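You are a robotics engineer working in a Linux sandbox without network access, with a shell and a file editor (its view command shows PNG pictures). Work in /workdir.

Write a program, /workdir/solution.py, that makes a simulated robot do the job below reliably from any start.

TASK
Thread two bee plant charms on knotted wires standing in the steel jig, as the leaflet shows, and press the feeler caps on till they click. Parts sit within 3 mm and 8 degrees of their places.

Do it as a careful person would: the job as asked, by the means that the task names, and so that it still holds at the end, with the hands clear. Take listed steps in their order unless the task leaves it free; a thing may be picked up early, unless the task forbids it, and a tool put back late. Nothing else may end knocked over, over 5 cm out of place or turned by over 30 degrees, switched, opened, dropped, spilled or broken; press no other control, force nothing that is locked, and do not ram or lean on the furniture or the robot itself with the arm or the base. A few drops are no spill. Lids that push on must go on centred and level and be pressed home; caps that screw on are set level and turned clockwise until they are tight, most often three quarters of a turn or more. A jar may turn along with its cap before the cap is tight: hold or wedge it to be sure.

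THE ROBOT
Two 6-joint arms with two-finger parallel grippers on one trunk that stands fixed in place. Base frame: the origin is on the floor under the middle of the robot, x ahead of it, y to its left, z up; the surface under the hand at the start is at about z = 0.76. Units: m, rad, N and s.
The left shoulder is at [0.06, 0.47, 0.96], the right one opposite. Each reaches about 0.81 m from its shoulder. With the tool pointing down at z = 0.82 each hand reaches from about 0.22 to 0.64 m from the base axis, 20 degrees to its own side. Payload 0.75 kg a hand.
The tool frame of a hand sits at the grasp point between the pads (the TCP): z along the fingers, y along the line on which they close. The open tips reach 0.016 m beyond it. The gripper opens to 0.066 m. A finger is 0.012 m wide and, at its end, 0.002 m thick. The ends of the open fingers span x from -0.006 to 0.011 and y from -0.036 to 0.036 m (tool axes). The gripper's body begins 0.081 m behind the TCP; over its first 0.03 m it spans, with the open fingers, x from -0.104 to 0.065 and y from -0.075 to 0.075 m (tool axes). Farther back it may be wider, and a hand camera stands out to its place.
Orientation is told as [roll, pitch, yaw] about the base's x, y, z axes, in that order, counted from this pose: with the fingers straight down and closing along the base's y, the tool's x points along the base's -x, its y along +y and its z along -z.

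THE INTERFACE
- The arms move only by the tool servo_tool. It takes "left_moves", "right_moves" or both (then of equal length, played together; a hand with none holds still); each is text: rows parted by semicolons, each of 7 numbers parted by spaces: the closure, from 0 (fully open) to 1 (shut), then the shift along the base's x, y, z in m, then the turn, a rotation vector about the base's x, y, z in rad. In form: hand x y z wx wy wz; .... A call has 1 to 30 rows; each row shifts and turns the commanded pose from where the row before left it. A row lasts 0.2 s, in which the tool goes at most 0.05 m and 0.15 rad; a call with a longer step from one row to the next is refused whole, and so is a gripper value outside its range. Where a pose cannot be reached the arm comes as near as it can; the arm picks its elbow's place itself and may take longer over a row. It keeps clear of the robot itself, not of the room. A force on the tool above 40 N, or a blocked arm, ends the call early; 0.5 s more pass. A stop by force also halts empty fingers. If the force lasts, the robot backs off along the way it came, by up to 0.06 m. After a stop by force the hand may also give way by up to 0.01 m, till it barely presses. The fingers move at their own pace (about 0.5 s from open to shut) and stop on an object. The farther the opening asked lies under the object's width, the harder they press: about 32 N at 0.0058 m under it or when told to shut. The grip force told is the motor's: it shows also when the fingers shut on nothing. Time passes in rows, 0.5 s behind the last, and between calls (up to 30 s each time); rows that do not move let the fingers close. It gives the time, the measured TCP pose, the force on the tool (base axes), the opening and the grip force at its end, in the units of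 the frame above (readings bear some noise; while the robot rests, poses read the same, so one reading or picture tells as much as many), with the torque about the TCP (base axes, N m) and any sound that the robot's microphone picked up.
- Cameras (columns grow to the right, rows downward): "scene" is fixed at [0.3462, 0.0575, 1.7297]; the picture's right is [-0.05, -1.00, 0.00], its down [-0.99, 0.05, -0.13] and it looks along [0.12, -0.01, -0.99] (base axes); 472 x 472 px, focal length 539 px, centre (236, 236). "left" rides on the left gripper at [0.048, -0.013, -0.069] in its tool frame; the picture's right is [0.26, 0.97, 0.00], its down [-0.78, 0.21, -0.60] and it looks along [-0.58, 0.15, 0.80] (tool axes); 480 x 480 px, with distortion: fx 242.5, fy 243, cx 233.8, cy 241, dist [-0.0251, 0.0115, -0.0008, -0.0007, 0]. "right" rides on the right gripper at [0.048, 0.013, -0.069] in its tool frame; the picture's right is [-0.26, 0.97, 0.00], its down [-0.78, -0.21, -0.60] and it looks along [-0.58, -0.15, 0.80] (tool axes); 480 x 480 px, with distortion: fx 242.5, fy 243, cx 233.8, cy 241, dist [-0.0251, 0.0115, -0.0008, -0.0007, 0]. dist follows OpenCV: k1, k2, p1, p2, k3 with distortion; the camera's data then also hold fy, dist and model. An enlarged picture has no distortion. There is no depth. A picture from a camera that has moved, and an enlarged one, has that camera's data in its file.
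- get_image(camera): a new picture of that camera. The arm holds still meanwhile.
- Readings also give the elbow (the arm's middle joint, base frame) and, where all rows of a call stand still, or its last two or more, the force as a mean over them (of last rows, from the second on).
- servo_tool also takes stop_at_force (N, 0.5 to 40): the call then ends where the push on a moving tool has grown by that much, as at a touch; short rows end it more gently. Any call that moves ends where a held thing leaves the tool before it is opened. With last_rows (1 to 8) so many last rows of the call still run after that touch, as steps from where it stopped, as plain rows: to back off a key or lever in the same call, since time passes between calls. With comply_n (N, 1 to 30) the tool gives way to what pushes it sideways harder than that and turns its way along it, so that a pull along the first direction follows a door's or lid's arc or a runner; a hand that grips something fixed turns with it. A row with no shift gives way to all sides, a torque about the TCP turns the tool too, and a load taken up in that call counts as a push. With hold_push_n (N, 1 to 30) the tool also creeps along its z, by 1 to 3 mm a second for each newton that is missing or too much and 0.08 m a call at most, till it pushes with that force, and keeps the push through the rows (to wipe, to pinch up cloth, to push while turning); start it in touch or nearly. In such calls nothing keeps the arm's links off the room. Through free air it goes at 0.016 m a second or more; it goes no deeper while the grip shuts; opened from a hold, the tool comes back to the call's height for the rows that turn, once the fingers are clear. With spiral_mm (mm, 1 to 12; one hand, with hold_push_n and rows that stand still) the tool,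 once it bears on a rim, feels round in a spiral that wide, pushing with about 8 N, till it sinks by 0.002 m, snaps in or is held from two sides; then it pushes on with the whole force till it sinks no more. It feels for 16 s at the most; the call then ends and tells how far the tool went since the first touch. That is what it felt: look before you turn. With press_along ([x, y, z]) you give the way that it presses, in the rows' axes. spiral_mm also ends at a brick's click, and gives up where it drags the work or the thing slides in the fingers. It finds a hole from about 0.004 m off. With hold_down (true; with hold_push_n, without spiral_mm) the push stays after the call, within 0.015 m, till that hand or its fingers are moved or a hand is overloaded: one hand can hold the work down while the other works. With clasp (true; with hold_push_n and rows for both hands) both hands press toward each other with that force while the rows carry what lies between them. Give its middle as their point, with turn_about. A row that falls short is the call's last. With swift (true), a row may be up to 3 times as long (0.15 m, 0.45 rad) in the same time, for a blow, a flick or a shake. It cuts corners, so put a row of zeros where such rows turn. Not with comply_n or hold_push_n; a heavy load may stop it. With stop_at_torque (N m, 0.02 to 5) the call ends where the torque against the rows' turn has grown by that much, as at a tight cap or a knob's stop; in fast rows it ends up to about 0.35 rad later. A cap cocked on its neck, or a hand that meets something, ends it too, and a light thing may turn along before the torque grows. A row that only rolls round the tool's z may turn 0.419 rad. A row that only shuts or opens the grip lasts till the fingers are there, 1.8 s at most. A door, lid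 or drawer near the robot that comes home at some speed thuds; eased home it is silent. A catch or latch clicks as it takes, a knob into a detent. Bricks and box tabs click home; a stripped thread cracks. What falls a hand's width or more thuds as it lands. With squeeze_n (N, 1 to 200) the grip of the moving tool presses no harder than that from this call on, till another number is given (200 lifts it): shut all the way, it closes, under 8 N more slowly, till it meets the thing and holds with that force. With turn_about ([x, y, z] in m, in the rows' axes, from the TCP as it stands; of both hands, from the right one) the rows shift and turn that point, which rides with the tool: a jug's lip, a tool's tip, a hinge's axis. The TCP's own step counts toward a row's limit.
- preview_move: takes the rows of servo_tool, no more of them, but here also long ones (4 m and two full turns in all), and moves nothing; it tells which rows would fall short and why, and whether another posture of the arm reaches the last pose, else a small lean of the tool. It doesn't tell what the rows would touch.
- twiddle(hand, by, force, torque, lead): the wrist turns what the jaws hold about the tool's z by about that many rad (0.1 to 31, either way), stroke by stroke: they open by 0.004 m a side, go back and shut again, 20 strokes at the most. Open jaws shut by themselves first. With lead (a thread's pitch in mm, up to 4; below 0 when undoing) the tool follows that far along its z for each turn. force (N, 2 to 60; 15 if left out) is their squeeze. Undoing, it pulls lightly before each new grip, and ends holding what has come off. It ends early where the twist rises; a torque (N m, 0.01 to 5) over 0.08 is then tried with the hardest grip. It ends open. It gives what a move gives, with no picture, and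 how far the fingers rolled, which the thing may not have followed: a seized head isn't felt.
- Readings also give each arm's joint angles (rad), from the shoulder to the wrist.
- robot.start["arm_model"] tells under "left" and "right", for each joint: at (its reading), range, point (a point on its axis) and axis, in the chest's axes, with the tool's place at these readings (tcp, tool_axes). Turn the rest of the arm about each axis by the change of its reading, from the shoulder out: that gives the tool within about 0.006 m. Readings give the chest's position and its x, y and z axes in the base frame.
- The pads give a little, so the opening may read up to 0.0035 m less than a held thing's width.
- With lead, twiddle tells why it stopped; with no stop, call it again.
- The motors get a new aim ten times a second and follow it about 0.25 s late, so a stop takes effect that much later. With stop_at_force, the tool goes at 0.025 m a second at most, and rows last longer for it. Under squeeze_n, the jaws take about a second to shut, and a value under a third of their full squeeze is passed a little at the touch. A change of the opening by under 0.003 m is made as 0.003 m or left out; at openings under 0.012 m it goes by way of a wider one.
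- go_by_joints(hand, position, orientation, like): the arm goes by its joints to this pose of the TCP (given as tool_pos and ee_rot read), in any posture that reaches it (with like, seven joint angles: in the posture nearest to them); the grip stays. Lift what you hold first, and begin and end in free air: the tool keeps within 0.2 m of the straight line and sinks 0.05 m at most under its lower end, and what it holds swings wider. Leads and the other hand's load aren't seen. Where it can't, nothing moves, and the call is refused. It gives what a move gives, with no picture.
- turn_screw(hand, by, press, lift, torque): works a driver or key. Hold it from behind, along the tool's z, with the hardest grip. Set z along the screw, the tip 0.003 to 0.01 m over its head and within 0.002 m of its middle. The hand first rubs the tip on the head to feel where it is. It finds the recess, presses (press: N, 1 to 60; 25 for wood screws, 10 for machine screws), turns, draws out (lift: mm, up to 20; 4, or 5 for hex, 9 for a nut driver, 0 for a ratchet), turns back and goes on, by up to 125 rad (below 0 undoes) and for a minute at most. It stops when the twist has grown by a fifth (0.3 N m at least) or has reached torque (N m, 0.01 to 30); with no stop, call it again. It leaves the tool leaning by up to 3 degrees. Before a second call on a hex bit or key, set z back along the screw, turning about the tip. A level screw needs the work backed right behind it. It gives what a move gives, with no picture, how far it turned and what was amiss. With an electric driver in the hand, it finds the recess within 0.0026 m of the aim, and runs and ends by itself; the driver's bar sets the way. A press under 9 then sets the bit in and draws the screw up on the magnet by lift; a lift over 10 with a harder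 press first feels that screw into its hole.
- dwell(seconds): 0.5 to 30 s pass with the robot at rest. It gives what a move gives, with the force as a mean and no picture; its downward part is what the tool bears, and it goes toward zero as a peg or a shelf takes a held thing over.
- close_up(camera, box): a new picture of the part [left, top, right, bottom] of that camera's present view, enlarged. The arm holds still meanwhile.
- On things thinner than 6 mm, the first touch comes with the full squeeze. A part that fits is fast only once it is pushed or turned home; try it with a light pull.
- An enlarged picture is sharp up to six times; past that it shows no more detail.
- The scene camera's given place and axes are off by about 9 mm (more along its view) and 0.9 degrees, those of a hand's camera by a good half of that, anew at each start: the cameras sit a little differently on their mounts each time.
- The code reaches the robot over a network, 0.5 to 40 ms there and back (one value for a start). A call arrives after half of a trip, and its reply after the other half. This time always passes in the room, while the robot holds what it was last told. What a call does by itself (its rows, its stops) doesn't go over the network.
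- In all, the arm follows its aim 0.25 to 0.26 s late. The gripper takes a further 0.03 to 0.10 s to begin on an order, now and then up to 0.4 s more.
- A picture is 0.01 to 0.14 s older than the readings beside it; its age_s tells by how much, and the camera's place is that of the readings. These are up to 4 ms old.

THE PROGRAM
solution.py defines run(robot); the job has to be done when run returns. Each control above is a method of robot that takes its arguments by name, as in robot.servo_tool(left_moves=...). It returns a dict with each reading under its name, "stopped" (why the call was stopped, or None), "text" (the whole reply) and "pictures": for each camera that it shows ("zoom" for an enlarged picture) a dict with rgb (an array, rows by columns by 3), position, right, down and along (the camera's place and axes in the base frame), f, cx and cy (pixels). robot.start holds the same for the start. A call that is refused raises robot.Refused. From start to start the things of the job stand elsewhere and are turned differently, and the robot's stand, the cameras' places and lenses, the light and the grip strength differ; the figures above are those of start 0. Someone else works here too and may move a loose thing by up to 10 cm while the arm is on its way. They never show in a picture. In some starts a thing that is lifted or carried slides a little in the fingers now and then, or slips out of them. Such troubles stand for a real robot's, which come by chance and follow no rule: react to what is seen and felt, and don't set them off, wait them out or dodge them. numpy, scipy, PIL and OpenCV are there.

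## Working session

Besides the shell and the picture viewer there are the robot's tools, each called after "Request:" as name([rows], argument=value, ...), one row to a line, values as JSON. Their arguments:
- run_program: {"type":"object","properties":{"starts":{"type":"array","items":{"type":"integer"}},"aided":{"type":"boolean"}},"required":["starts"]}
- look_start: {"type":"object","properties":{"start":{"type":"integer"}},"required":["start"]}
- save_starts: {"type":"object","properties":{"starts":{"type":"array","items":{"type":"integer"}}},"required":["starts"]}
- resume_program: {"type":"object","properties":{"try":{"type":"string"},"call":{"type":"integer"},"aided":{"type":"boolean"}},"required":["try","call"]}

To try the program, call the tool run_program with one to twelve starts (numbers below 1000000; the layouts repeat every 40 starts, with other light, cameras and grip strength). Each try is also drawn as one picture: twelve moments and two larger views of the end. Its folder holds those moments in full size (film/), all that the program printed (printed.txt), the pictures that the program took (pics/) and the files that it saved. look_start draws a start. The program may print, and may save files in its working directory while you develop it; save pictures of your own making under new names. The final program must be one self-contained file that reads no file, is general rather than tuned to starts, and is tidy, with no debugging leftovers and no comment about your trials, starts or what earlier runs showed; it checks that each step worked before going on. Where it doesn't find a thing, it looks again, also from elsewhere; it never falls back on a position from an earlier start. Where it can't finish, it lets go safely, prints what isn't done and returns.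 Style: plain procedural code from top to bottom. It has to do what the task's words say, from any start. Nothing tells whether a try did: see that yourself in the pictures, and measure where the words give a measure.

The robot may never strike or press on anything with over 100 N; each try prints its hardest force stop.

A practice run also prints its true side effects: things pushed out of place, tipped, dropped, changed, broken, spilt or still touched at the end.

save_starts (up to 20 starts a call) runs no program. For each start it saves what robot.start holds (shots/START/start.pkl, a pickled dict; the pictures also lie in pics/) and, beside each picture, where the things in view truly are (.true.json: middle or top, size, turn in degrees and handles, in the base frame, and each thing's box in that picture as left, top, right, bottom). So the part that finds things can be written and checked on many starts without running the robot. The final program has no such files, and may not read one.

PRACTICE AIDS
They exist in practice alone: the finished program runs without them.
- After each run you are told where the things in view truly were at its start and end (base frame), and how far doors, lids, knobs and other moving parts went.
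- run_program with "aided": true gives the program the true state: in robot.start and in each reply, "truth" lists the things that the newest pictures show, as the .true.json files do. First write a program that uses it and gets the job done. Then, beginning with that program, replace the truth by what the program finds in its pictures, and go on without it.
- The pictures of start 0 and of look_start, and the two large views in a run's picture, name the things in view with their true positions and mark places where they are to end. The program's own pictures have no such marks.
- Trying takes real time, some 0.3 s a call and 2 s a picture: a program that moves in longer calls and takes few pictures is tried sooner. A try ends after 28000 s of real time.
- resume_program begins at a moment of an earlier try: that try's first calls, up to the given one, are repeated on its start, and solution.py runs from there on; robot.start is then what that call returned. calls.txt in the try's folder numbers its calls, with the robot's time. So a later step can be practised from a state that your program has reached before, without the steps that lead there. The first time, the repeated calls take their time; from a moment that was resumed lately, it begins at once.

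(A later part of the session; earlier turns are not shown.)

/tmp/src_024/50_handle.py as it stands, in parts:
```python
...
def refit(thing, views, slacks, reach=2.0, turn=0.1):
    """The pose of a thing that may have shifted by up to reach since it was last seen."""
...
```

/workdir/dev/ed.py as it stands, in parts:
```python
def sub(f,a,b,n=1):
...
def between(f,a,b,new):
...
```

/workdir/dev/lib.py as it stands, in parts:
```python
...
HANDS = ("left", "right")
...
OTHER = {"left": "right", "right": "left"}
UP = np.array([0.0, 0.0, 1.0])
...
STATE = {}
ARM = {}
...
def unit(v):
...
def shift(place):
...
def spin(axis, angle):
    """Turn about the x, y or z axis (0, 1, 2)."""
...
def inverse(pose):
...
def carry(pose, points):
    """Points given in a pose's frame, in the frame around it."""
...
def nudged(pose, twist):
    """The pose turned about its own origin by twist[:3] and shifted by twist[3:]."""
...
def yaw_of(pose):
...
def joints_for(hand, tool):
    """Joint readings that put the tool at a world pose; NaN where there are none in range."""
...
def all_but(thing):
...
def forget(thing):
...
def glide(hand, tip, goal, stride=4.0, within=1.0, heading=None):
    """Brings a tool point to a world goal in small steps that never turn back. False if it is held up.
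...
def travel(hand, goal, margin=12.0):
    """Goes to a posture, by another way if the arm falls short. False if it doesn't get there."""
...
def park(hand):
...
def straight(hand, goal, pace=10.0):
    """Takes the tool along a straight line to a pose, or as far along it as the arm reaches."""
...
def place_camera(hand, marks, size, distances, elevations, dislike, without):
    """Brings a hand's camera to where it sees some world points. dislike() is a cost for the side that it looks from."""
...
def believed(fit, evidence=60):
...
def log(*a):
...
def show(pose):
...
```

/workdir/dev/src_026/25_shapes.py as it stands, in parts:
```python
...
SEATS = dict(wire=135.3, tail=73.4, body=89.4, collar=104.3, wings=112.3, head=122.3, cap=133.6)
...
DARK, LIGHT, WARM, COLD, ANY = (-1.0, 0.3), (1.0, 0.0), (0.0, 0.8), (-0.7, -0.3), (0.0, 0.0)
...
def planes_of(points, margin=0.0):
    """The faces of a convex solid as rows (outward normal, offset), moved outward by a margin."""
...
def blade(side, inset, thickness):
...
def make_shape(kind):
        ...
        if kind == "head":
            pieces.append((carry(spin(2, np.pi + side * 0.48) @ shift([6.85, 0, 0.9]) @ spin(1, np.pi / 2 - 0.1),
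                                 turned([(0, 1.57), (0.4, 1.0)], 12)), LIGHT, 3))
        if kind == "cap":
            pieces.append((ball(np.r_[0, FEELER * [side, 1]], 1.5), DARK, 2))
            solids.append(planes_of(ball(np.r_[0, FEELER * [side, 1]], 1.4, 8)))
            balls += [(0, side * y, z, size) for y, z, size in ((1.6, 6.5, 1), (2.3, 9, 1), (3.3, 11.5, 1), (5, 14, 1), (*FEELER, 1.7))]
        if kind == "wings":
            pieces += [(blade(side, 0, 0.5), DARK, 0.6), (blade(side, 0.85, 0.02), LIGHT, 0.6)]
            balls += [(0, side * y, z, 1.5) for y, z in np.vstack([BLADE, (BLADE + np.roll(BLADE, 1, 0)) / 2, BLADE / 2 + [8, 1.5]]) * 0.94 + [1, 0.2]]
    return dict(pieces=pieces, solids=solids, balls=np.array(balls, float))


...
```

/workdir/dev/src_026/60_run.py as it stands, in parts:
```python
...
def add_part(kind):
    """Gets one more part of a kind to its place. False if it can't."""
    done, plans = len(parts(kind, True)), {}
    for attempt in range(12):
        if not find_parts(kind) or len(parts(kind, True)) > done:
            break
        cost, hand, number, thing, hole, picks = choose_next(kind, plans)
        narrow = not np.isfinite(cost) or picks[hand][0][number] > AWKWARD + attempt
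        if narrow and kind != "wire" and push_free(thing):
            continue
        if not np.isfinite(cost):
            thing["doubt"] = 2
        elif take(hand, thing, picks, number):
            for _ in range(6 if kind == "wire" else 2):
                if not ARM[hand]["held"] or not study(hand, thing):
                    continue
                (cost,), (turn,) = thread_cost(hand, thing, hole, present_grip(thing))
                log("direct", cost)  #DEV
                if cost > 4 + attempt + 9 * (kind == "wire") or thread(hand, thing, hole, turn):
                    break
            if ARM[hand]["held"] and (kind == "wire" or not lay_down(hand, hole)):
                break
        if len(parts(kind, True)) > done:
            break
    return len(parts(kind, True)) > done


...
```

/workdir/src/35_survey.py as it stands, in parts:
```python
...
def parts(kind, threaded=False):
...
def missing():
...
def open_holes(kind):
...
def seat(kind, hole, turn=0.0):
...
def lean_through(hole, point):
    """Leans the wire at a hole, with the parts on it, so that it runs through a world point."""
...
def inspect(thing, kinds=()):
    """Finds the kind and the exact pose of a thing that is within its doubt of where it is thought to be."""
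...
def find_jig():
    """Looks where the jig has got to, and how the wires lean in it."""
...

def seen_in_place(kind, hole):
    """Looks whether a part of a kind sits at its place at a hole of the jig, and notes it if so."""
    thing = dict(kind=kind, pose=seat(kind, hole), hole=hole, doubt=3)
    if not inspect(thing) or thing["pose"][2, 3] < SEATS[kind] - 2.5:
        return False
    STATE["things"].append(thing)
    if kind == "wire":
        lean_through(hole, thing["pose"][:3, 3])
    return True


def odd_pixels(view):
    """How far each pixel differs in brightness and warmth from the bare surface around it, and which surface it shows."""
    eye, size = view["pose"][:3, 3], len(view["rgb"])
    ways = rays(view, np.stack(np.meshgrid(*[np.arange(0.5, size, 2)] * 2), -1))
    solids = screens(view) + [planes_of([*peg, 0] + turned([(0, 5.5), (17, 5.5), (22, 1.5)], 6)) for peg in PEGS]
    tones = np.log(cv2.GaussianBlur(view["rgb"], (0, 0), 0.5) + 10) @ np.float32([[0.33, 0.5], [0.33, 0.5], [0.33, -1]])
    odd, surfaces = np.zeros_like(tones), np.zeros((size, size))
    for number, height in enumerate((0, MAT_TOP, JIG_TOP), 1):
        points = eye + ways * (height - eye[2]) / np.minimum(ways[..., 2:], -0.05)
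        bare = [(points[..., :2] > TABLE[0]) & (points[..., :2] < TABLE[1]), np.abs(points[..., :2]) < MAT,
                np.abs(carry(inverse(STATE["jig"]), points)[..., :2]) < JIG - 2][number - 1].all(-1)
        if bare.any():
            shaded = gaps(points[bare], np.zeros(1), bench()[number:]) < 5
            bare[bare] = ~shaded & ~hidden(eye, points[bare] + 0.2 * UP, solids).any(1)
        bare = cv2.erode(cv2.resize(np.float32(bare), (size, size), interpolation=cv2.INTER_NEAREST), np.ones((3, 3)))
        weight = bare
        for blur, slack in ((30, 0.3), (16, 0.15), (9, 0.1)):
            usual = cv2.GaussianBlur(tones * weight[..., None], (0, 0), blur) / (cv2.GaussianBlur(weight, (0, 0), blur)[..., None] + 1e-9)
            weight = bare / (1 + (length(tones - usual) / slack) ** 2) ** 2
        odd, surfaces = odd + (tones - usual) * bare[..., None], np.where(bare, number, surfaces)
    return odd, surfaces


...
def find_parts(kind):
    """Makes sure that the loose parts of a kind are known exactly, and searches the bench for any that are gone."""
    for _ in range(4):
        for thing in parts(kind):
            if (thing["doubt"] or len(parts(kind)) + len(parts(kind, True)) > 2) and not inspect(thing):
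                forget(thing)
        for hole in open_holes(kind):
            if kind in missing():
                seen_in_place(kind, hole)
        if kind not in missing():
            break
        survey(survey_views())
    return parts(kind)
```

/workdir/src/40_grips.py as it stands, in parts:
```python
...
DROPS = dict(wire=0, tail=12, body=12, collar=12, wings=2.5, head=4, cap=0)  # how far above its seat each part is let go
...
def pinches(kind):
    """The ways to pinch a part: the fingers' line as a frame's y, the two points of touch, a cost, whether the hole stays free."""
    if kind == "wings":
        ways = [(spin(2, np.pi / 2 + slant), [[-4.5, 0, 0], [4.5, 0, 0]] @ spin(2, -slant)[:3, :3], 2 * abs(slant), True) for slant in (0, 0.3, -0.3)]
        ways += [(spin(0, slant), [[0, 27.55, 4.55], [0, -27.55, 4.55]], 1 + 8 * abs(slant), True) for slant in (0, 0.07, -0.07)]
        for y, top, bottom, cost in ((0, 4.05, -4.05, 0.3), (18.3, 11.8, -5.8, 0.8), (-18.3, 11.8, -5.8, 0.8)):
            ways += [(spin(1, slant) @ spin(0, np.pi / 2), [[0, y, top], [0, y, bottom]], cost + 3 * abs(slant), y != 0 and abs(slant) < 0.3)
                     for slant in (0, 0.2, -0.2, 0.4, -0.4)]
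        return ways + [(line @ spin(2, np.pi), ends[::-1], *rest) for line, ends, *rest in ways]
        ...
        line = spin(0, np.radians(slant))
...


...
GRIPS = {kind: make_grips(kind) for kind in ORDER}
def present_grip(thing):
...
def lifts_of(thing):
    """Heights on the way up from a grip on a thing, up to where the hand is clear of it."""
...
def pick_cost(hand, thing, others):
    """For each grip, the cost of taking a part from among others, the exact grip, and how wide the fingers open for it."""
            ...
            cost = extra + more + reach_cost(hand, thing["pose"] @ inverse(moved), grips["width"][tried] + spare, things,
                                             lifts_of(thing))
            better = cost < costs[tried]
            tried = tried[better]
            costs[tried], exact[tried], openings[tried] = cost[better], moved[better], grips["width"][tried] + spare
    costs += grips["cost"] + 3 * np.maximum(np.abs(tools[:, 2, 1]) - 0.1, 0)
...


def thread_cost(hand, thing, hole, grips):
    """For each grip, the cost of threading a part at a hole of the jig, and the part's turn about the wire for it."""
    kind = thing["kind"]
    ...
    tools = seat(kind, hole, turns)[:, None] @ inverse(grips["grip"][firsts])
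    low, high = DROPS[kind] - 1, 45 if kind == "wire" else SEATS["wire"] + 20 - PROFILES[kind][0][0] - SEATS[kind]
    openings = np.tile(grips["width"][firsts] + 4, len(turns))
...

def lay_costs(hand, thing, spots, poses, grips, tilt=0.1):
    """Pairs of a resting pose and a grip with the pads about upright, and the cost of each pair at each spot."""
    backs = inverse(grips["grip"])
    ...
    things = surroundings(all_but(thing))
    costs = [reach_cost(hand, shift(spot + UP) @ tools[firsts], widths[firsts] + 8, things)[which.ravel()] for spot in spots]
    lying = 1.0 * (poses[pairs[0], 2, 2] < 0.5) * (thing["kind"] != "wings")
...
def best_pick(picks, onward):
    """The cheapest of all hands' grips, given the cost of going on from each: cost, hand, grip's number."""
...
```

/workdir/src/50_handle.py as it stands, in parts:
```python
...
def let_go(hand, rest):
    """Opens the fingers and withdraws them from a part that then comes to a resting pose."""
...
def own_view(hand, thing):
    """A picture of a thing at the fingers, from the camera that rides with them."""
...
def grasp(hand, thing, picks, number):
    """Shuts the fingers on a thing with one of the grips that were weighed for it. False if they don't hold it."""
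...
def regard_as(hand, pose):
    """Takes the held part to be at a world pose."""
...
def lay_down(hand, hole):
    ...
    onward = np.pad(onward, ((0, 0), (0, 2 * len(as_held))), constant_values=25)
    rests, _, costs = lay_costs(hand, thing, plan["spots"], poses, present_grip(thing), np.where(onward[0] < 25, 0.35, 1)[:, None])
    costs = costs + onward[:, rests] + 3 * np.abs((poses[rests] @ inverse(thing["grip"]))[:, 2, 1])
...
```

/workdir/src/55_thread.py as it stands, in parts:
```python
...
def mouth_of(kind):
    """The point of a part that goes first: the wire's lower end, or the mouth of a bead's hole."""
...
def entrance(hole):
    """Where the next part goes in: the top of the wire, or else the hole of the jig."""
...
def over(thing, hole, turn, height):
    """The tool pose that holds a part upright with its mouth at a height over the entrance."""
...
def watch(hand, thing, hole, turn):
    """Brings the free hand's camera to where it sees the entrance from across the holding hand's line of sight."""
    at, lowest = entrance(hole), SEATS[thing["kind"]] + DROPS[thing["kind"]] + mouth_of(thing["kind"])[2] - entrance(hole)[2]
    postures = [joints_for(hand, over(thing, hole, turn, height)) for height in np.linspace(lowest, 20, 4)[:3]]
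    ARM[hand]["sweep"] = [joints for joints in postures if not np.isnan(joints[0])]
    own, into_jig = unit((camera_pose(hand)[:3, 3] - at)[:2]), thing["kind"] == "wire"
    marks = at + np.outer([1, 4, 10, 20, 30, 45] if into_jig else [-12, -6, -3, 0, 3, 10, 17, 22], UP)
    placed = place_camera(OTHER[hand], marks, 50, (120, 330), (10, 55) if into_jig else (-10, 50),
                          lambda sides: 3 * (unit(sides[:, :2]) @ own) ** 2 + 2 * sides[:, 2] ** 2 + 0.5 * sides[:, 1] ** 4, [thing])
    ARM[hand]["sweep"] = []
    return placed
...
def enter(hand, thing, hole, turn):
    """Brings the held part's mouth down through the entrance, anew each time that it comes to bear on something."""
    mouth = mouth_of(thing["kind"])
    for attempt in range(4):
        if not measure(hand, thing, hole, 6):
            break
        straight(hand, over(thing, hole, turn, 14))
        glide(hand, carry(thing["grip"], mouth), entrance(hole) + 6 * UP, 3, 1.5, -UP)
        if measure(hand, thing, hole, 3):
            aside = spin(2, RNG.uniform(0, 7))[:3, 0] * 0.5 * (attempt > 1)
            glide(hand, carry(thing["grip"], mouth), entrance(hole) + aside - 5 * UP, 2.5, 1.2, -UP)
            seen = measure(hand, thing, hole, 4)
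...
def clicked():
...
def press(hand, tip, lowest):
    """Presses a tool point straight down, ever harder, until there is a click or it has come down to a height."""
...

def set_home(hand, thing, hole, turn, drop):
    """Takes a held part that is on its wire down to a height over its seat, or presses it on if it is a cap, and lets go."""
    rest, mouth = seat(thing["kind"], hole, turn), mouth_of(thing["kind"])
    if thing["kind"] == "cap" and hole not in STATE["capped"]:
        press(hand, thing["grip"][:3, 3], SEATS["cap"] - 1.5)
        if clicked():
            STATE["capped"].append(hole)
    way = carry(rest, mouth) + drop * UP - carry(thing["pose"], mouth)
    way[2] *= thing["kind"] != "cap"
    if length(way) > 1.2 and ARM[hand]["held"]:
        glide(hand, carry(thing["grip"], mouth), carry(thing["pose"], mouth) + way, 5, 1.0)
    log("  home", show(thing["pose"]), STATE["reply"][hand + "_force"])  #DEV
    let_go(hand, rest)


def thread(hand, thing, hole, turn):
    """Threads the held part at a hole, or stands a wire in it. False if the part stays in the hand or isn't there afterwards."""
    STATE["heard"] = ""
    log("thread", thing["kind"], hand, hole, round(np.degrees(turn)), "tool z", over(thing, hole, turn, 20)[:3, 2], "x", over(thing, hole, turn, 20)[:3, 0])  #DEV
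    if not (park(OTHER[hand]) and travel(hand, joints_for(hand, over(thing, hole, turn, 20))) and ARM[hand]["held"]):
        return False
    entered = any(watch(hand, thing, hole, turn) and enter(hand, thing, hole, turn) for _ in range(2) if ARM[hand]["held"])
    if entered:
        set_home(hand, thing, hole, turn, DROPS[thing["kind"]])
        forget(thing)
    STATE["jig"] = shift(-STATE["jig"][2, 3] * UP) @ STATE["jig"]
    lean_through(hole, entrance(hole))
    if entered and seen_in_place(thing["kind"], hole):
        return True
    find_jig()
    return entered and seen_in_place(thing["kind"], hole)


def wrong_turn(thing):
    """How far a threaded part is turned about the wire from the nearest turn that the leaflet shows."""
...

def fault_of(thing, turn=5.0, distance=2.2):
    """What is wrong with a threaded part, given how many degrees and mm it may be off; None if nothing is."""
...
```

View /workdir/dev/m.png

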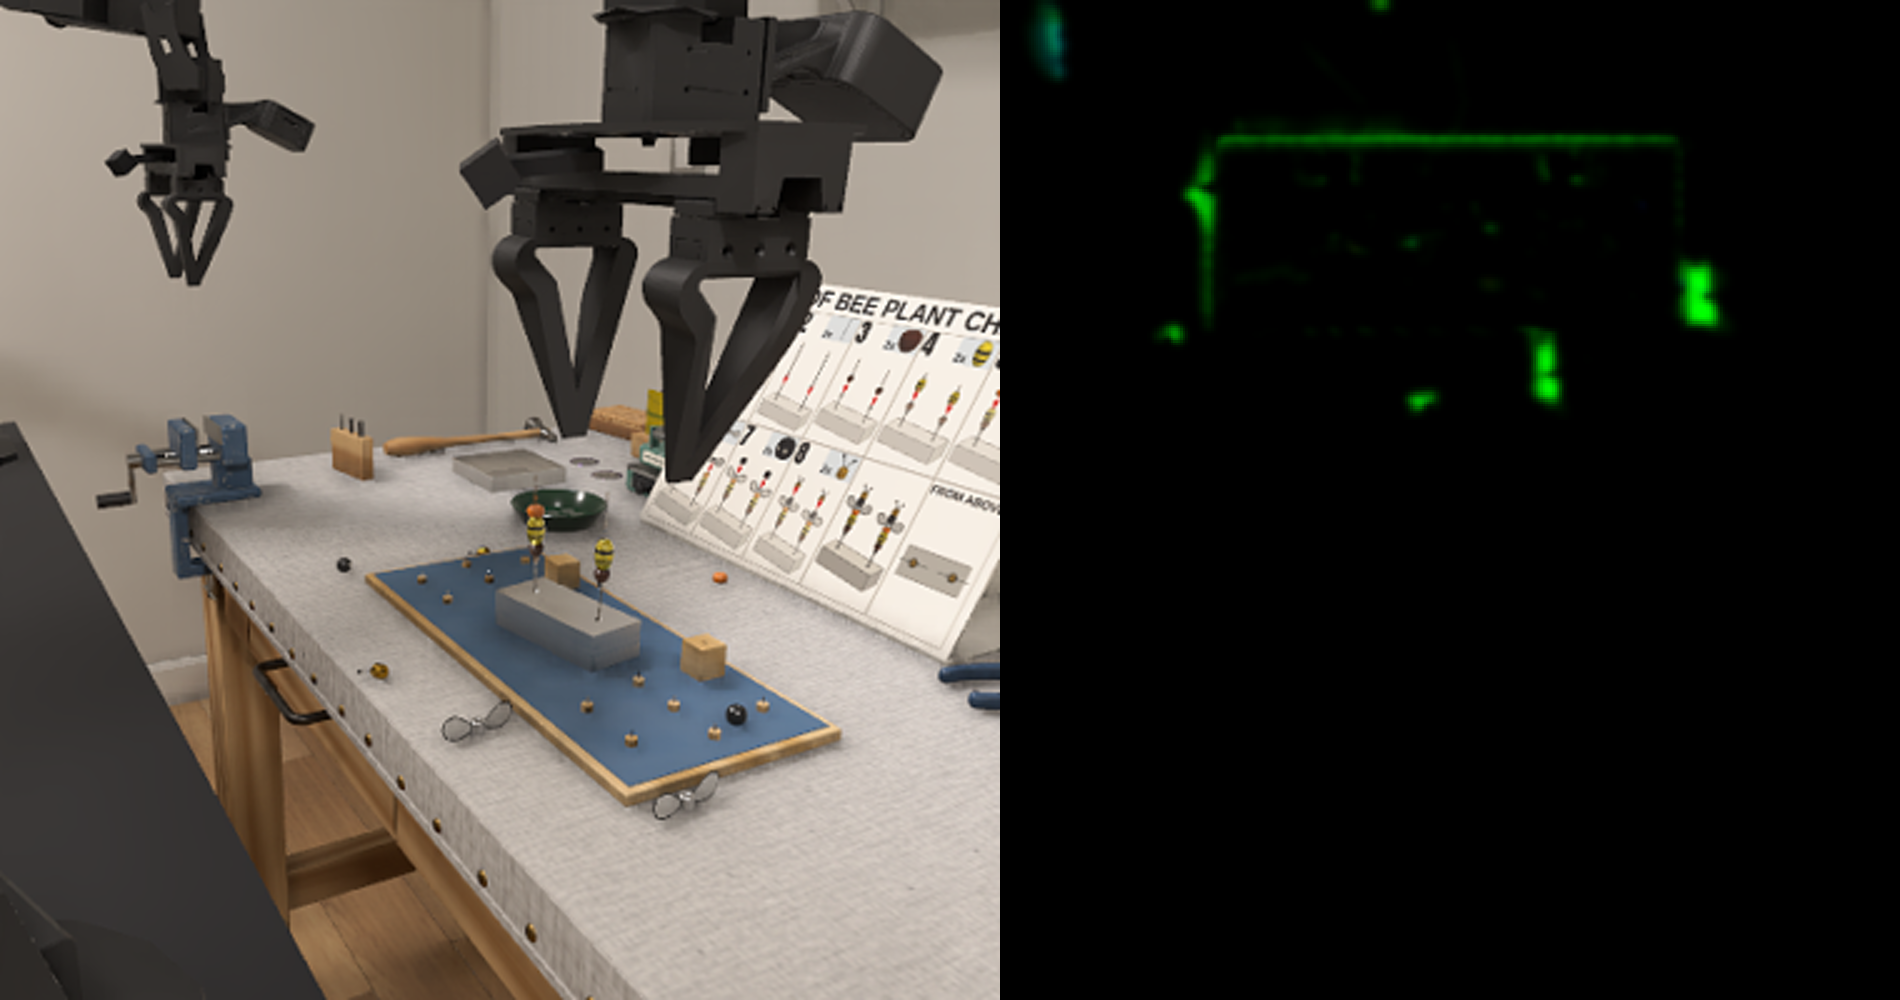

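```bash
cd /workdir; cp -r src dev/src_027; grep -h "  wire \[" runs/02[67]_*/log.txt | sed 's/\[ */[/' | awk '{gsub(/[\[\]]/," "); print int($6*2+0.5)/2}' | sort -n | uniq -c | tr '\n' ';'; cd dev; cat ed.py; python - <<'E'
from ed import *
# blades hide things
sub('25_shapes.py','''            pieces += [(blade(side, 0, 0.5), DARK, 0.6), (blade(side, 0.85, 0.02), LIGHT, 0.6)]
''','''            pieces += [(blade(side, 0, 0.5), DARK, 0.6), (blade(side, 0.85, 0.02), LIGHT, 0.6)]
            solids.append(planes_of(blade(side, 1.1, 0.04)))
''')
between('35_survey.py','def seen_in_place','def odd_pixels','''def seen_in_place(thing, hole):
    """Looks whether a part sits at its place at a hole of the jig. It counts as being there until it is forgotten."""
    thing.update(pose=seat(thing["kind"], hole), hole=hole, doubt=3)
    STATE["things"] = all_but(thing) + [thing]
    if not inspect(thing) or thing["pose"][2, 3] < SEATS[thing["kind"]] - 2.5:
        return False
    if thing["kind"] == "wire":
        lean_through(hole, thing["pose"][:3, 3])
    return True


''')
sub('35_survey.py','''    for _ in range(4):
        for thing in parts(kind):
            if (thing["doubt"] or len(parts(kind)) + len(parts(kind, True)) > 2) and not inspect(thing):
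                forget(thing)
        for hole in open_holes(kind):
            if kind in missing():
                seen_in_place(kind, hole)
''','''    for attempt in range(4):
        for thing in parts(kind):
            if (thing["doubt"] or len(parts(kind)) + len(parts(kind, True)) > 2) and not inspect(thing):
                forget(thing)
        for hole in open_holes(kind) if attempt == 2 else ():
            if kind in missing() and not seen_in_place(thing := dict(kind=kind), hole):
                forget(thing)
''')
sub('55_thread.py','''                          lambda sides: 3 * (unit(sides[:, :2]) @ own) ** 2 + 2 * sides[:, 2] ** 2 + 0.5 * sides[:, 1] ** 4, [thing])
''','''                          dislike, [thing])
''')
sub('55_thread.py','''    """Brings the free hand's camera to where it sees the entrance from across the holding hand's line of sight."""
''','''    """Brings the free hand's camera to where it sees the entrance from across the holding hand's line of sight."""
    def dislike(sides):
        level = unit(sides[:, :2])
        wires_in_line = np.exp(-(level @ STATE["jig"][:2, 0] / 0.3) ** 2)
        return 3 * (level @ own) ** 2 + 2 * sides[:, 2] ** 2 + (1 if into_jig else 8) * wires_in_line

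''')
sub('55_thread.py','''    placed = place_camera(OTHER[hand], marks, 50, (120, 330), (10, 55) if into_jig else (-10, 50),
                          dislike, [thing])
''','''    placed = place_camera(OTHER[hand], marks, 50, (120, 330), (10, 55) if into_jig else (-10, 50), dislike, [thing])
''')
between('55_thread.py','def set_home','def wrong_turn','''def set_home(hand, thing, hole, turn, drop):
    """Takes a held part that is on its wire down to a height over its seat, or presses it on if it is a cap, and lets go."""
    rest, mouth = seat(thing["kind"], hole, turn), mouth_of(thing["kind"])
    if thing["kind"] != "cap":
        glide(hand, carry(thing["grip"], mouth), carry(rest, mouth) + drop * UP, 5, 1.2)
    elif hole not in STATE["capped"]:
        press(hand, thing["grip"][:3, 3], SEATS["cap"] - 7)
        STATE["capped"] += [hole] * clicked()
    log("  home", show(thing["pose"]), STATE["reply"][hand + "_force"])  #DEV
    let_go(hand, shift((rest[2, 3] - thing["pose"][2, 3]) * UP) @ thing["pose"])


def thread(hand, thing, hole, turn):
    """Threads the held part at a hole, or stands a wire in it. False if the part stays in the hand or isn't there afterwards."""
    STATE["heard"] = ""
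    log("thread", thing["kind"], hand, hole, round(np.degrees(turn)), "tool z", over(thing, hole, turn, 20)[:3, 2], "x", over(thing, hole, turn, 20)[:3, 0])  #DEV
    if not (park(OTHER[hand]) and travel(hand, joints_for(hand, over(thing, hole, turn, 20))) and ARM[hand]["held"]):
        return False
    if any(watch(hand, thing, hole, turn) and enter(hand, thing, hole, turn) for _ in range(2) if ARM[hand]["held"]):
        set_home(hand, thing, hole, turn, DROPS[thing["kind"]])
    STATE["jig"] = shift(-STATE["jig"][2, 3] * UP) @ STATE["jig"]
    lean_through(hole, entrance(hole))
    if not ARM[hand]["held"] and seen_in_place(thing, hole):
        return True
    find_jig()
    if ARM[hand]["held"]:
        return False
    placed = seen_in_place(thing, hole)
    if not placed:
        forget(thing)
    return placed


''')
between('55_thread.py','def fault_of','    forget(thing)\n    STATE["things"].append(thing)','''def fault_of(thing, turn=5.0, height=2.3):
    """What is wrong with a threaded part, given how many degrees and mm it may be off; None if nothing is."""
    high = thing["pose"][2, 3] - SEATS[thing["kind"]]
    if thing["kind"] == "cap" and thing["hole"] not in STATE["capped"]:
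        return "has not clicked"
    if abs(np.degrees(wrong_turn(thing))) > turn:
        return "is turned by %.0f degrees" % np.degrees(wrong_turn(thing))
    return "sits %.1f mm too high" % high if high > height else None


def reseat(thing):
    """Takes hold of a threaded part again, sets it right and looks at it."""
    picks = {hand: pick_cost(hand, thing, all_but(thing)) for hand in HANDS}
    cost, hand, number = best_pick(picks, dict.fromkeys(HANDS, np.where(GRIPS[thing["kind"]]["free"], 0, np.inf)))
    STATE["heard"] = ""
    log("reseat", thing["kind"], fault_of(thing), cost)  #DEV
    if np.isfinite(cost) and grasp(hand, thing, picks, number):
        views, rolls = [own_view(hand, thing)], np.arange(-3, 4) * 0.2  # a part may roll between the closing fingers
        fits = [refit(thing, views, 1, 0.05, thing["pose"] @ spin(2, roll)) for roll in rolls]
        fit = fits[np.argmax([fit["evidence"] for fit in fits] - 10 * np.abs(rolls))]
        if believed(fit, 20):
            regard_as(hand, fit["pose"])
        log("  regripped", show(thing["pose"]))  #DEV
        turn = yaw_of(inverse(STATE["jig"]) @ thing["pose"]) - wrong_turn(thing)
        straight(hand, nudged(thing["pose"], np.r_[-np.clip(wrong_turn(thing), -0.7, 0.7) * UP, 0, 0, 0]) @ inverse(thing["grip"]), 3)
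        set_home(hand, thing, thing["hole"], turn, 0.3)
''')
sub('55_thread.py','''    forget(thing)
    STATE["things"].append(thing)
    thing["doubt"] = 2
''','''    STATE["things"] = all_but(thing) + [thing]
    thing["doubt"] = 2
''')
# grips
sub('40_grips.py','''[[0, 27.55, 4.55], [0, -27.55, 4.55]], 1 + 8 * abs(slant), True)''','''[[0, 27.55, 4.55], [0, -27.55, 4.55]], 6 + 8 * abs(slant), True)''')
sub('40_grips.py','''                                             lifts_of(thing))
            better''','''                                             lifts_of(thing))
            if kind == "cap":  # fingers that reach below a cap would come to bear on the head bead
                cost += np.maximum(moved[:, :3, 2] @ pad, 0)
            better''')
sub('40_grips.py','''def thread_cost(hand, thing, hole, grips):
    """For each grip, the cost of threading a part at a hole of the jig, and the part's turn about the wire for it."""''','''def thread_cost(hand, thing, hole, grips, slack=-1.0):
    """For each grip, the cost of threading a part at a hole of the jig, and its turn for it. It may be let go higher by the slack."""''')
sub('40_grips.py','low, high = DROPS[kind] - 1, 45','low, high = DROPS[kind] + slack, 45')
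sub('40_grips.py','''def lay_costs(hand, thing, spots, poses, grips, tilt=0.1):
    """Pairs of a resting pose and a grip with the pads about upright, and the cost of each pair at each spot."""''','''def lay_costs(hand, thing, spots, poses, grips, tilt=0.1, drop=1.0):
    """Pairs of a resting pose and a grip with the pads about upright, and the cost of each pair a drop over each spot."""''')
sub('40_grips.py','shift(spot + UP) @','shift(spot + drop * UP) @')
sub('50_handle.py','np.where(onward[0] < 25, 0.35, 1)[:, None])','np.where(onward[0] < 25, 0.35, 1)[:, None], 2.7)')
sub('60_run.py','thread_cost(hand, thing, hole, present_grip(thing))','thread_cost(hand, thing, hole, present_grip(thing), 1.5)')
E
cd ..; ./build.sh
```

```text
      1 131;      3 132;     17 132.5;      4 133;     12 133.5;      9 134;      7 134.5;     75 135;     78 135.5;     10 136;     23 136.5;      6 137;      1 137.5;     17 138;     18 139;      8 139.5;def sub(f,a,b,n=1):
    f='/workdir/src/'+f if '/' not in f else f
    s=open(f).read(); assert s.count(a)>=1,(f,a); assert n==0 or s.count(a)==n,(f,a,s.count(a)); open(f,'w').write(s.replace(a,b))
def between(f,a,b,new):
    f='/workdir/src/'+f if '/' not in f else f
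    s=open(f).read(); i=s.index(a); j=len(s) if b is None else s.index(b,i); open(f,'w').write(s[:i]+new+s[j:])
```

```bash
cd /workdir; wc -l src/*; cat src/10_base.py
```

```text
   324 src/10_base.py
   164 src/15_room.py
   286 src/20_camera.py
   140 src/25_shapes.py
   263 src/30_fit.py
   242 src/35_survey.py
   180 src/40_grips.py
   253 src/50_handle.py
   187 src/55_thread.py
   170 src/60_run.py
    31 src/dev_hooks.py
    12 src/dev_run.py
  2252 total
"""Threads two bee charms on the wires of the jig and presses their caps on.

Lengths are in mm, angles in rad unless a name or comment says degrees. The world frame
lies on the table under the middle of the pin board: x away from the robot, y along the
board, z up. Poses are 4 x 4 matrices.
"""
import cv2
import numpy as np
from scipy.spatial import ConvexHull
from scipy.spatial.transform import Rotation

HANDS = ("left", "right")
SIDE = {"left": 1, "right": -1}
OTHER = {"left": "right", "right": "left"}
UP = np.array([0.0, 0.0, 1.0])
RNG = np.random.default_rng(0)

# What is known of the robot and the bench; run() fills it.
STATE = {}
ARM = {}


# ---------------------------------------------------------------- geometry

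def unit(v):
    v = np.asarray(v, float)
    return v / (np.linalg.norm(v, axis=-1, keepdims=True) + 1e-12)


def length(v):
    return np.linalg.norm(v, axis=-1)


def frame(rotation=np.eye(3), place=(0, 0, 0)):
    rotation, place = np.asarray(rotation, float), np.asarray(place, float)
    pose = np.zeros(np.broadcast_shapes(rotation.shape[:-2], place.shape[:-1]) + (4, 4))
    pose[..., :3, :3], pose[..., :3, 3], pose[..., 3, 3] = rotation, place, 1
    return pose


def shift(place):
    return frame(np.eye(3), place)


def spin(axis, angle):
    """Turn about the x, y or z axis (0, 1, 2)."""
    angle = np.asarray(angle, float)
    pose = np.tile(np.eye(4), angle.shape + (1, 1))
    a, b = (axis + 1) % 3, (axis + 2) % 3
    pose[..., a, a] = pose[..., b, b] = np.cos(angle)
    pose[..., b, a], pose[..., a, b] = np.sin(angle), -np.sin(angle)
    return pose


def inverse(pose):
    back = np.swapaxes(pose[..., :3, :3], -1, -2)
    return frame(back, -(back @ pose[..., :3, 3:])[..., 0])


def carry(pose, points):
    """Points given in a pose's frame, in the frame around it."""
    points = np.asarray(points, float)
    if points.ndim == 1:
        return pose[..., :3, :3] @ points + pose[..., :3, 3]
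    return points @ np.swapaxes(pose[..., :3, :3], -1, -2) + pose[..., None, :3, 3]


def nudged(pose, twist):
    """The pose turned about its own origin by twist[:3] and shifted by twist[3:]."""
    return frame(Rotation.from_rotvec(twist[:3]).as_matrix() @ pose[:3, :3], pose[:3, 3] + twist[3:])


def twist_between(start, end):
    turn = Rotation.from_matrix(end[:3, :3] @ start[:3, :3].T).as_rotvec()
    return np.r_[turn, end[:3, 3] - start[:3, 3]]


def yaw_of(pose):
    return np.arctan2(pose[..., 1, 0], pose[..., 0, 0])


def pointing(place, heading, lean, roll=0):
    """Tool pose with the fingers leaning from straight down toward a heading (degrees)."""
    heading, lean, roll = np.radians(heading), np.radians(lean), np.radians(roll)
    return shift(place) @ spin(2, heading) @ spin(1, np.pi - lean) @ spin(2, roll)


# ---------------------------------------------------------------- kinematics

SHOULDER = np.array([60.0, 470.0, 960.0])
UPPER_ARM = np.array([59.55, 0.0, 300.0])
FOREARM, WRIST = 300.0, 199.8
# The elbow stays bent and the wrist keeps to one side of its straight position.
JOINT_LOW = np.array([-3.0, -1.7, 0.45, -2.95, 0.3, -2.95])
JOINT_HIGH = np.array([3.0, 1.17, 2.9, 2.95, 2.1, 2.95])
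# Half the play of each joint: how far its aim can run ahead before friction lets it follow.
PLAY = np.array([2.4, 14.5, 7.5, 2.8, 3.6, 3.0]) * 1e-3
TREMOR = np.array([0.9, 1.3, 2.2, 1.6, 1.3, 2.0]) * 1e-3  # the scatter of the motors' aims
STIFFNESS = np.array([200.0, 260.0, 280.0, 70.0, 125.0, 70.0]) * 1e3  # N mm for each rad


def links(hand, joints):
    """Poses of the elbow, the wrist and the tool in the robot's base frame, by the drawing."""
    q, side = np.moveaxis(np.asarray(joints, float), -1, 0), SIDE[hand]
    elbow = shift(SHOULDER * [1, side, 1]) @ spin(2, -side * q[0]) @ spin(1, q[1]) @ shift(UPPER_ARM) @ spin(1, q[2])
    wrist = elbow @ shift(FOREARM * UP) @ spin(2, -side * q[3]) @ spin(1, q[4])
    return elbow, wrist, wrist @ spin(2, -side * q[5]) @ shift(WRIST * UP)


def solve_joints(hand, tool):
    """The inverse of links(); NaN where the wrist is out of reach."""
    side, upper = SIDE[hand], length(UPPER_ARM)
    wrist = carry(tool, -WRIST * UP) - SHOULDER * [1, side, 1]
    heading = np.arctan2(wrist[..., 1], wrist[..., 0])
    cosine = (length(wrist) ** 2 - upper ** 2 - FOREARM ** 2) / (2 * upper * FOREARM)
    bend = np.arccos(np.where(np.abs(cosine) < 1, cosine, np.nan))
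    crank = np.arctan2(UPPER_ARM[0], UPPER_ARM[2])
    lift = (np.arctan2(length(wrist[..., :2]), wrist[..., 2]) - crank
            - np.arctan2(FOREARM * np.sin(bend), upper + FOREARM * cosine))
    m = spin(1, -lift - bend - crank) @ spin(2, -heading) @ tool
    return np.stack([-side * heading, lift, bend + crank, -side * np.arctan2(m[..., 1, 2], m[..., 0, 2]),
                     np.arccos(np.clip(m[..., 2, 2], -1, 1)), -side * np.arctan2(m[..., 2, 1], -m[..., 2, 0])], -1)


def jacobian(hand, joints):
    """Turn and shift of the tool (rows) for each joint (columns), in the base frame."""
    tools = links(hand, joints + np.vstack([np.zeros(6), np.eye(6) * 1e-6]))[2]
    return np.array([twist_between(tools[0], moved) for moved in tools[1:]]).T / 1e-6


def tool_pose(hand, joints=None):
    """Where the tool truly is in the world at these joint readings (default: now)."""
    arm = ARM[hand]
    return arm["base"] @ links(hand, (arm["joints"] if joints is None else joints) + arm["offsets"])[2]


def joints_for(hand, tool):
    """Joint readings that put the tool at a world pose; NaN where there are none in range."""
    joints = solve_joints(hand, inverse(ARM[hand]["base"]) @ tool) - ARM[hand]["offsets"]
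    return np.where(((joints > JOINT_LOW) & (joints < JOINT_HIGH)).all(-1, keepdims=True), joints, np.nan)


def sag(hand, joints):
    """How far each joint hangs beyond its aim under the arm's weight, and its play there."""
    wrist = links(hand, joints)[1][..., :2, 3] - SHOULDER[:2] * [1, SIDE[hand]]
    load = length(wrist)[..., None] / 510 * np.eye(6)[1] + (1 - np.eye(6)[1])
    return np.array([0, 19.0, 9.0, 0, 0, 0]) * 1e-3 * load, ARM[hand]["play"] * load


# ---------------------------------------------------------------- moving the arms

def take_readings(reply):
    """Merges the joint and tool readings of a reply, and notes sounds and whether a held part is gone."""
    STATE["reply"] = reply
    STATE["heard"] += str(reply.get("heard", ""))
    for hand in HANDS:
        arm = ARM[hand]
        joints = np.delete(np.array(reply[hand + "_joint angles"], float), 2)
        read = frame(Rotation.from_euler("xyz", reply[hand + "_ee_rot"]).as_matrix(),
                     np.array(reply[hand + "_tool_pos"]) * 1e3) @ spin(1, np.pi)
        weight = np.repeat([0.53 / 0.8, 0.53e-3 / 0.12], 3)
        rows = np.vstack([jacobian(hand, joints) * weight[:, None], np.eye(6)])
        gap = twist_between(links(hand, joints)[2], read) * weight
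        arm["joints"] = joints + np.linalg.lstsq(rows, np.r_[gap, np.zeros(6)], rcond=None)[0]
        arm["opening"] = reply[hand + "_opening"] * 1e3
        if arm["held"] and arm["opening"] < arm["held"]["width"] - 2.5:
            log("LOST", arm["held"]["kind"], arm["opening"])  #DEV
            forget(arm["held"])
            arm["held"] = None
        if arm["held"]:
            arm["held"]["pose"] = tool_pose(hand) @ arm["held"]["grip"]


def all_but(thing):
    return [other for other in STATE["things"] if other is not thing]


def forget(thing):
    STATE["things"] = all_but(thing)


def settle_aim(hand):
    """After a long move the motors' aims are known only to lie within the joints' play."""
    arm = ARM[hand]
    hang, play = sag(hand, arm["joints"])
    rest = arm["joints"] - hang
    arm["aim"] = rest + np.clip(arm.get("aim", rest) - rest, -play, play)
    arm["unsure"][:, 0, 0], arm["unsure"][:, 0, 1], arm["unsure"][:, 1, 0] = (0.5 * play + 1e-3) ** 2, 0, 0


def learn_play(hand, moved):
    """A joint that has just moved trails its aim by its play: a Kalman step for the aim and the play."""
    arm = ARM[hand]
    hang, play = sag(hand, arm["joints"])
    slack = arm["aim"] + hang - arm["joints"]
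    way = np.where(np.abs(moved) > 1.3e-3, np.sign(moved), np.sign(slack) * (np.abs(slack) > play))
    arm["unsure"][:, 0, 0] += 0.7e-3 ** 2
    for joint in np.flatnonzero(way):
        row = np.array([1, -way[joint] * play[joint] / arm["play"][joint]])
        spread, surprise = arm["unsure"][joint] @ row, way[joint] * play[joint] - slack[joint]
        variance = row @ spread + TREMOR[joint] ** 2
        gain = spread / variance / (1 + (surprise ** 2 / variance / 7) ** 2)
        arm["aim"][joint] += gain[0] * surprise
        arm["play"][joint] = np.clip(arm["play"][joint] + gain[1] * surprise, 0.6 * PLAY[joint], 1.7 * PLAY[joint])
        arm["unsure"][joint] -= np.outer(gain, spread)


def send_rows(hand, twists, **options):
    """Plays up to 30 rows of turns and shifts (base frame). False if the robot stopped them."""
    text = ";".join("%.4f %.6f %.6f %.6f %.6f %.6f %.6f" % (ARM[hand]["closure"], *row[3:] / 1e3, *row[:3]) for row in twists)
    reply = STATE["robot"].servo_tool(**{hand + "_moves": text}, **options)
    take_readings(reply)
    if reply["stopped"]:
        ARM[hand]["aim"] = ARM[hand]["joints"].copy()
        settle_aim(hand)
    TRACE.append((hand, np.array(twists).sum(0), ARM[hand]["aim"].copy(), ARM[hand]["joints"], reply["clock"], reply["stopped"], np.r_[reply[hand + "_force"], reply[hand + "_torque"]], ARM[hand]["opening"], reply[hand + "_finger_force"]))  #DEV
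    note(hand, reply)  #DEV
    return not reply["stopped"]


def send_aims(hand, aims):
    """Takes the motors' aims through these joint angles, one row for each."""
    tools = links(hand, np.vstack([ARM[hand]["aim"], aims]))[2]
    rows = [twist_between(a, b) for a, b in zip(tools, tools[1:])]
    parts = [int(max(length(row[3:]) / 48, length(row[:3]) / 0.145)) + 1 for row in rows]
    ARM[hand]["aim"] = np.array(aims[-1])
    return send_rows(hand, ([row / n for row, n in zip(rows, parts) for _ in range(n)] + [np.zeros(6)])[:30])


def relax(hand):
    """Takes the aims back to where the arm is, so that it no longer presses on anything."""
    rest = ARM[hand]["joints"] - sag(hand, ARM[hand]["joints"])[0]
    send_aims(hand, np.linspace(ARM[hand]["aim"], rest, int(np.abs(rest - ARM[hand]["aim"]).max() / 0.02) + 2)[1:])
    settle_aim(hand)


def follow(hand, corners, pace=30.0):
    """Runs along straight lines in joint space, aiming past sag and play. Pace is in mm a row."""
    arm, path = ARM[hand], [ARM[hand]["joints"]]
    for corner in corners:
        tools = links(hand, np.linspace(path[-1], corner, 9))[2]
        steps = np.array([twist_between(a, b) for a, b in zip(tools, tools[1:])])
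        count = 8 * max(length(steps[:, :3]).max() / 0.1, length(steps[:, 3:]).max() / pace,
                        np.abs(corner - path[-1]).max() / 8 / 0.15)
        path += list(np.linspace(path[-1], corner, int(count) + 2)[1:])
    path = np.array(path)
    hang, play = sag(hand, path[1:])
    aims = path[1:] - hang + play * np.tanh(np.diff(path, axis=0) / 5e-4)
    for first in range(0, len(aims), 24):
        wanted = path[:first + 25][-1]
        done = send_aims(hand, aims[first:first + 24]) and np.abs(arm["joints"] - wanted).max() < 0.06
        if not done and pushed(hand, 7):
            relax(hand)
        settle_aim(hand)
        if not done:
            log("fell short", hand, arm["joints"], wanted, STATE["reply"]["text"][:300])  #DEV
            return False
    return True


def pushed(hand, by=5.0):
    """Whether the force on the tool is more than the joints' friction explains, which is mostly level."""
    return length(np.multiply(STATE["reply"][hand + "_force"], [0.4, 0.4, 1])) > by


def tip_slopes(hand, tip):
    """Where a tool point is in the world, and how far it goes for each joint's turn."""
    places = carry(tool_pose(hand, ARM[hand]["joints"] + np.vstack([np.zeros(6), np.eye(6) * 1e-6])), tip)
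    return places[0], (places[1:] - places[0]) / 1e-6


def step_to(hand, tip, goal, heading):
    """One pure shift of the aim that brings a tool point on along a heading, toward a world goal.

    Turns are taken in coarse jumps, so fine moves only shift. The shift is chosen by trying many
    against the joints' play and the scatter of the motors' aims.
    """
    arm, before = ARM[hand], ARM[hand]["joints"]
    hang, play = sag(hand, before)
    per_shift = arm["base"][:3, :3] @ np.linalg.inv(jacobian(hand, arm["aim"]))[:, 3:].T
    place, per_joint = tip_slopes(hand, tip)
    scatter = RNG.normal(0, 0.5, (12, 1, 3)) @ per_shift + RNG.normal(0, 1, (12, 1, 6)) * np.sqrt(arm["unsure"][:, 0, 0])
    slacks = arm["aim"] + hang - before + np.vstack([scatter, -scatter])
    best, least = goal - place, 0.8 * (goal - place) @ heading
    for spread, count in ((4.0, 500), (1.5, 200), (0.6, 150), (0.25, 80)):
        shifts = best + np.vstack([np.zeros(3), RNG.normal(0, spread, (count, 3))])
        shifts += np.outer(np.maximum(least - shifts @ heading, 0), heading)
        ahead = slacks + shifts @ per_shift
        miss = (ahead - np.clip(ahead, -play, play)) @ per_joint + place - goal
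        cost = (miss ** 2).sum(-1) - 0.5 * miss[..., 2] ** 2 - 0.4 * (miss @ heading) ** 2
        best = shifts[(cost.mean(0) + 0.002 * length(shifts) ** 2).argmin()]
    best = best @ arm["base"][:3, :3]
    aim = solve_joints(hand, shift(best) @ links(hand, arm["aim"])[2])
    if np.isnan(aim).any():
        return False
    arm["aim"], count = aim, int(length(best) / 5) + 1
    done = send_rows(hand, [np.r_[0, 0, 0, best / count]] * count + [np.zeros(6)])
    if not pushed(hand, 4):
        learn_play(hand, arm["joints"] - before)
    return done


def glide(hand, tip, goal, stride=4.0, within=1.0, heading=None):
    """Brings a tool point to a world goal in small steps that never turn back. False if it is held up.

    It comes along the given heading, or else straight from where it is.
    """
    heading = unit(goal - carry(tool_pose(hand), tip) if heading is None else heading)
    for _ in range(int(length(goal - carry(tool_pose(hand), tip)) / stride) + 14):
        left = (goal - carry(tool_pose(hand), tip)) @ heading
        log("    glide", carry(tool_pose(hand), tip) - goal + left * heading, round(left, 1), STATE["reply"][hand + "_force"])  #DEV
        if left < within:
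            return True
        ahead = goal - heading * (left - left / np.ceil(left / stride))
        if not step_to(hand, tip, ahead, heading) or pushed(hand):
            break
    return (goal - carry(tool_pose(hand), tip)) @ heading < within


def set_fingers(hand, opening, squeeze=200):
    ARM[hand]["closure"] = float(np.clip(1 - opening / 66, 0, 1))
    send_rows(hand, [np.zeros(6)] * 2, squeeze_n=squeeze)
```

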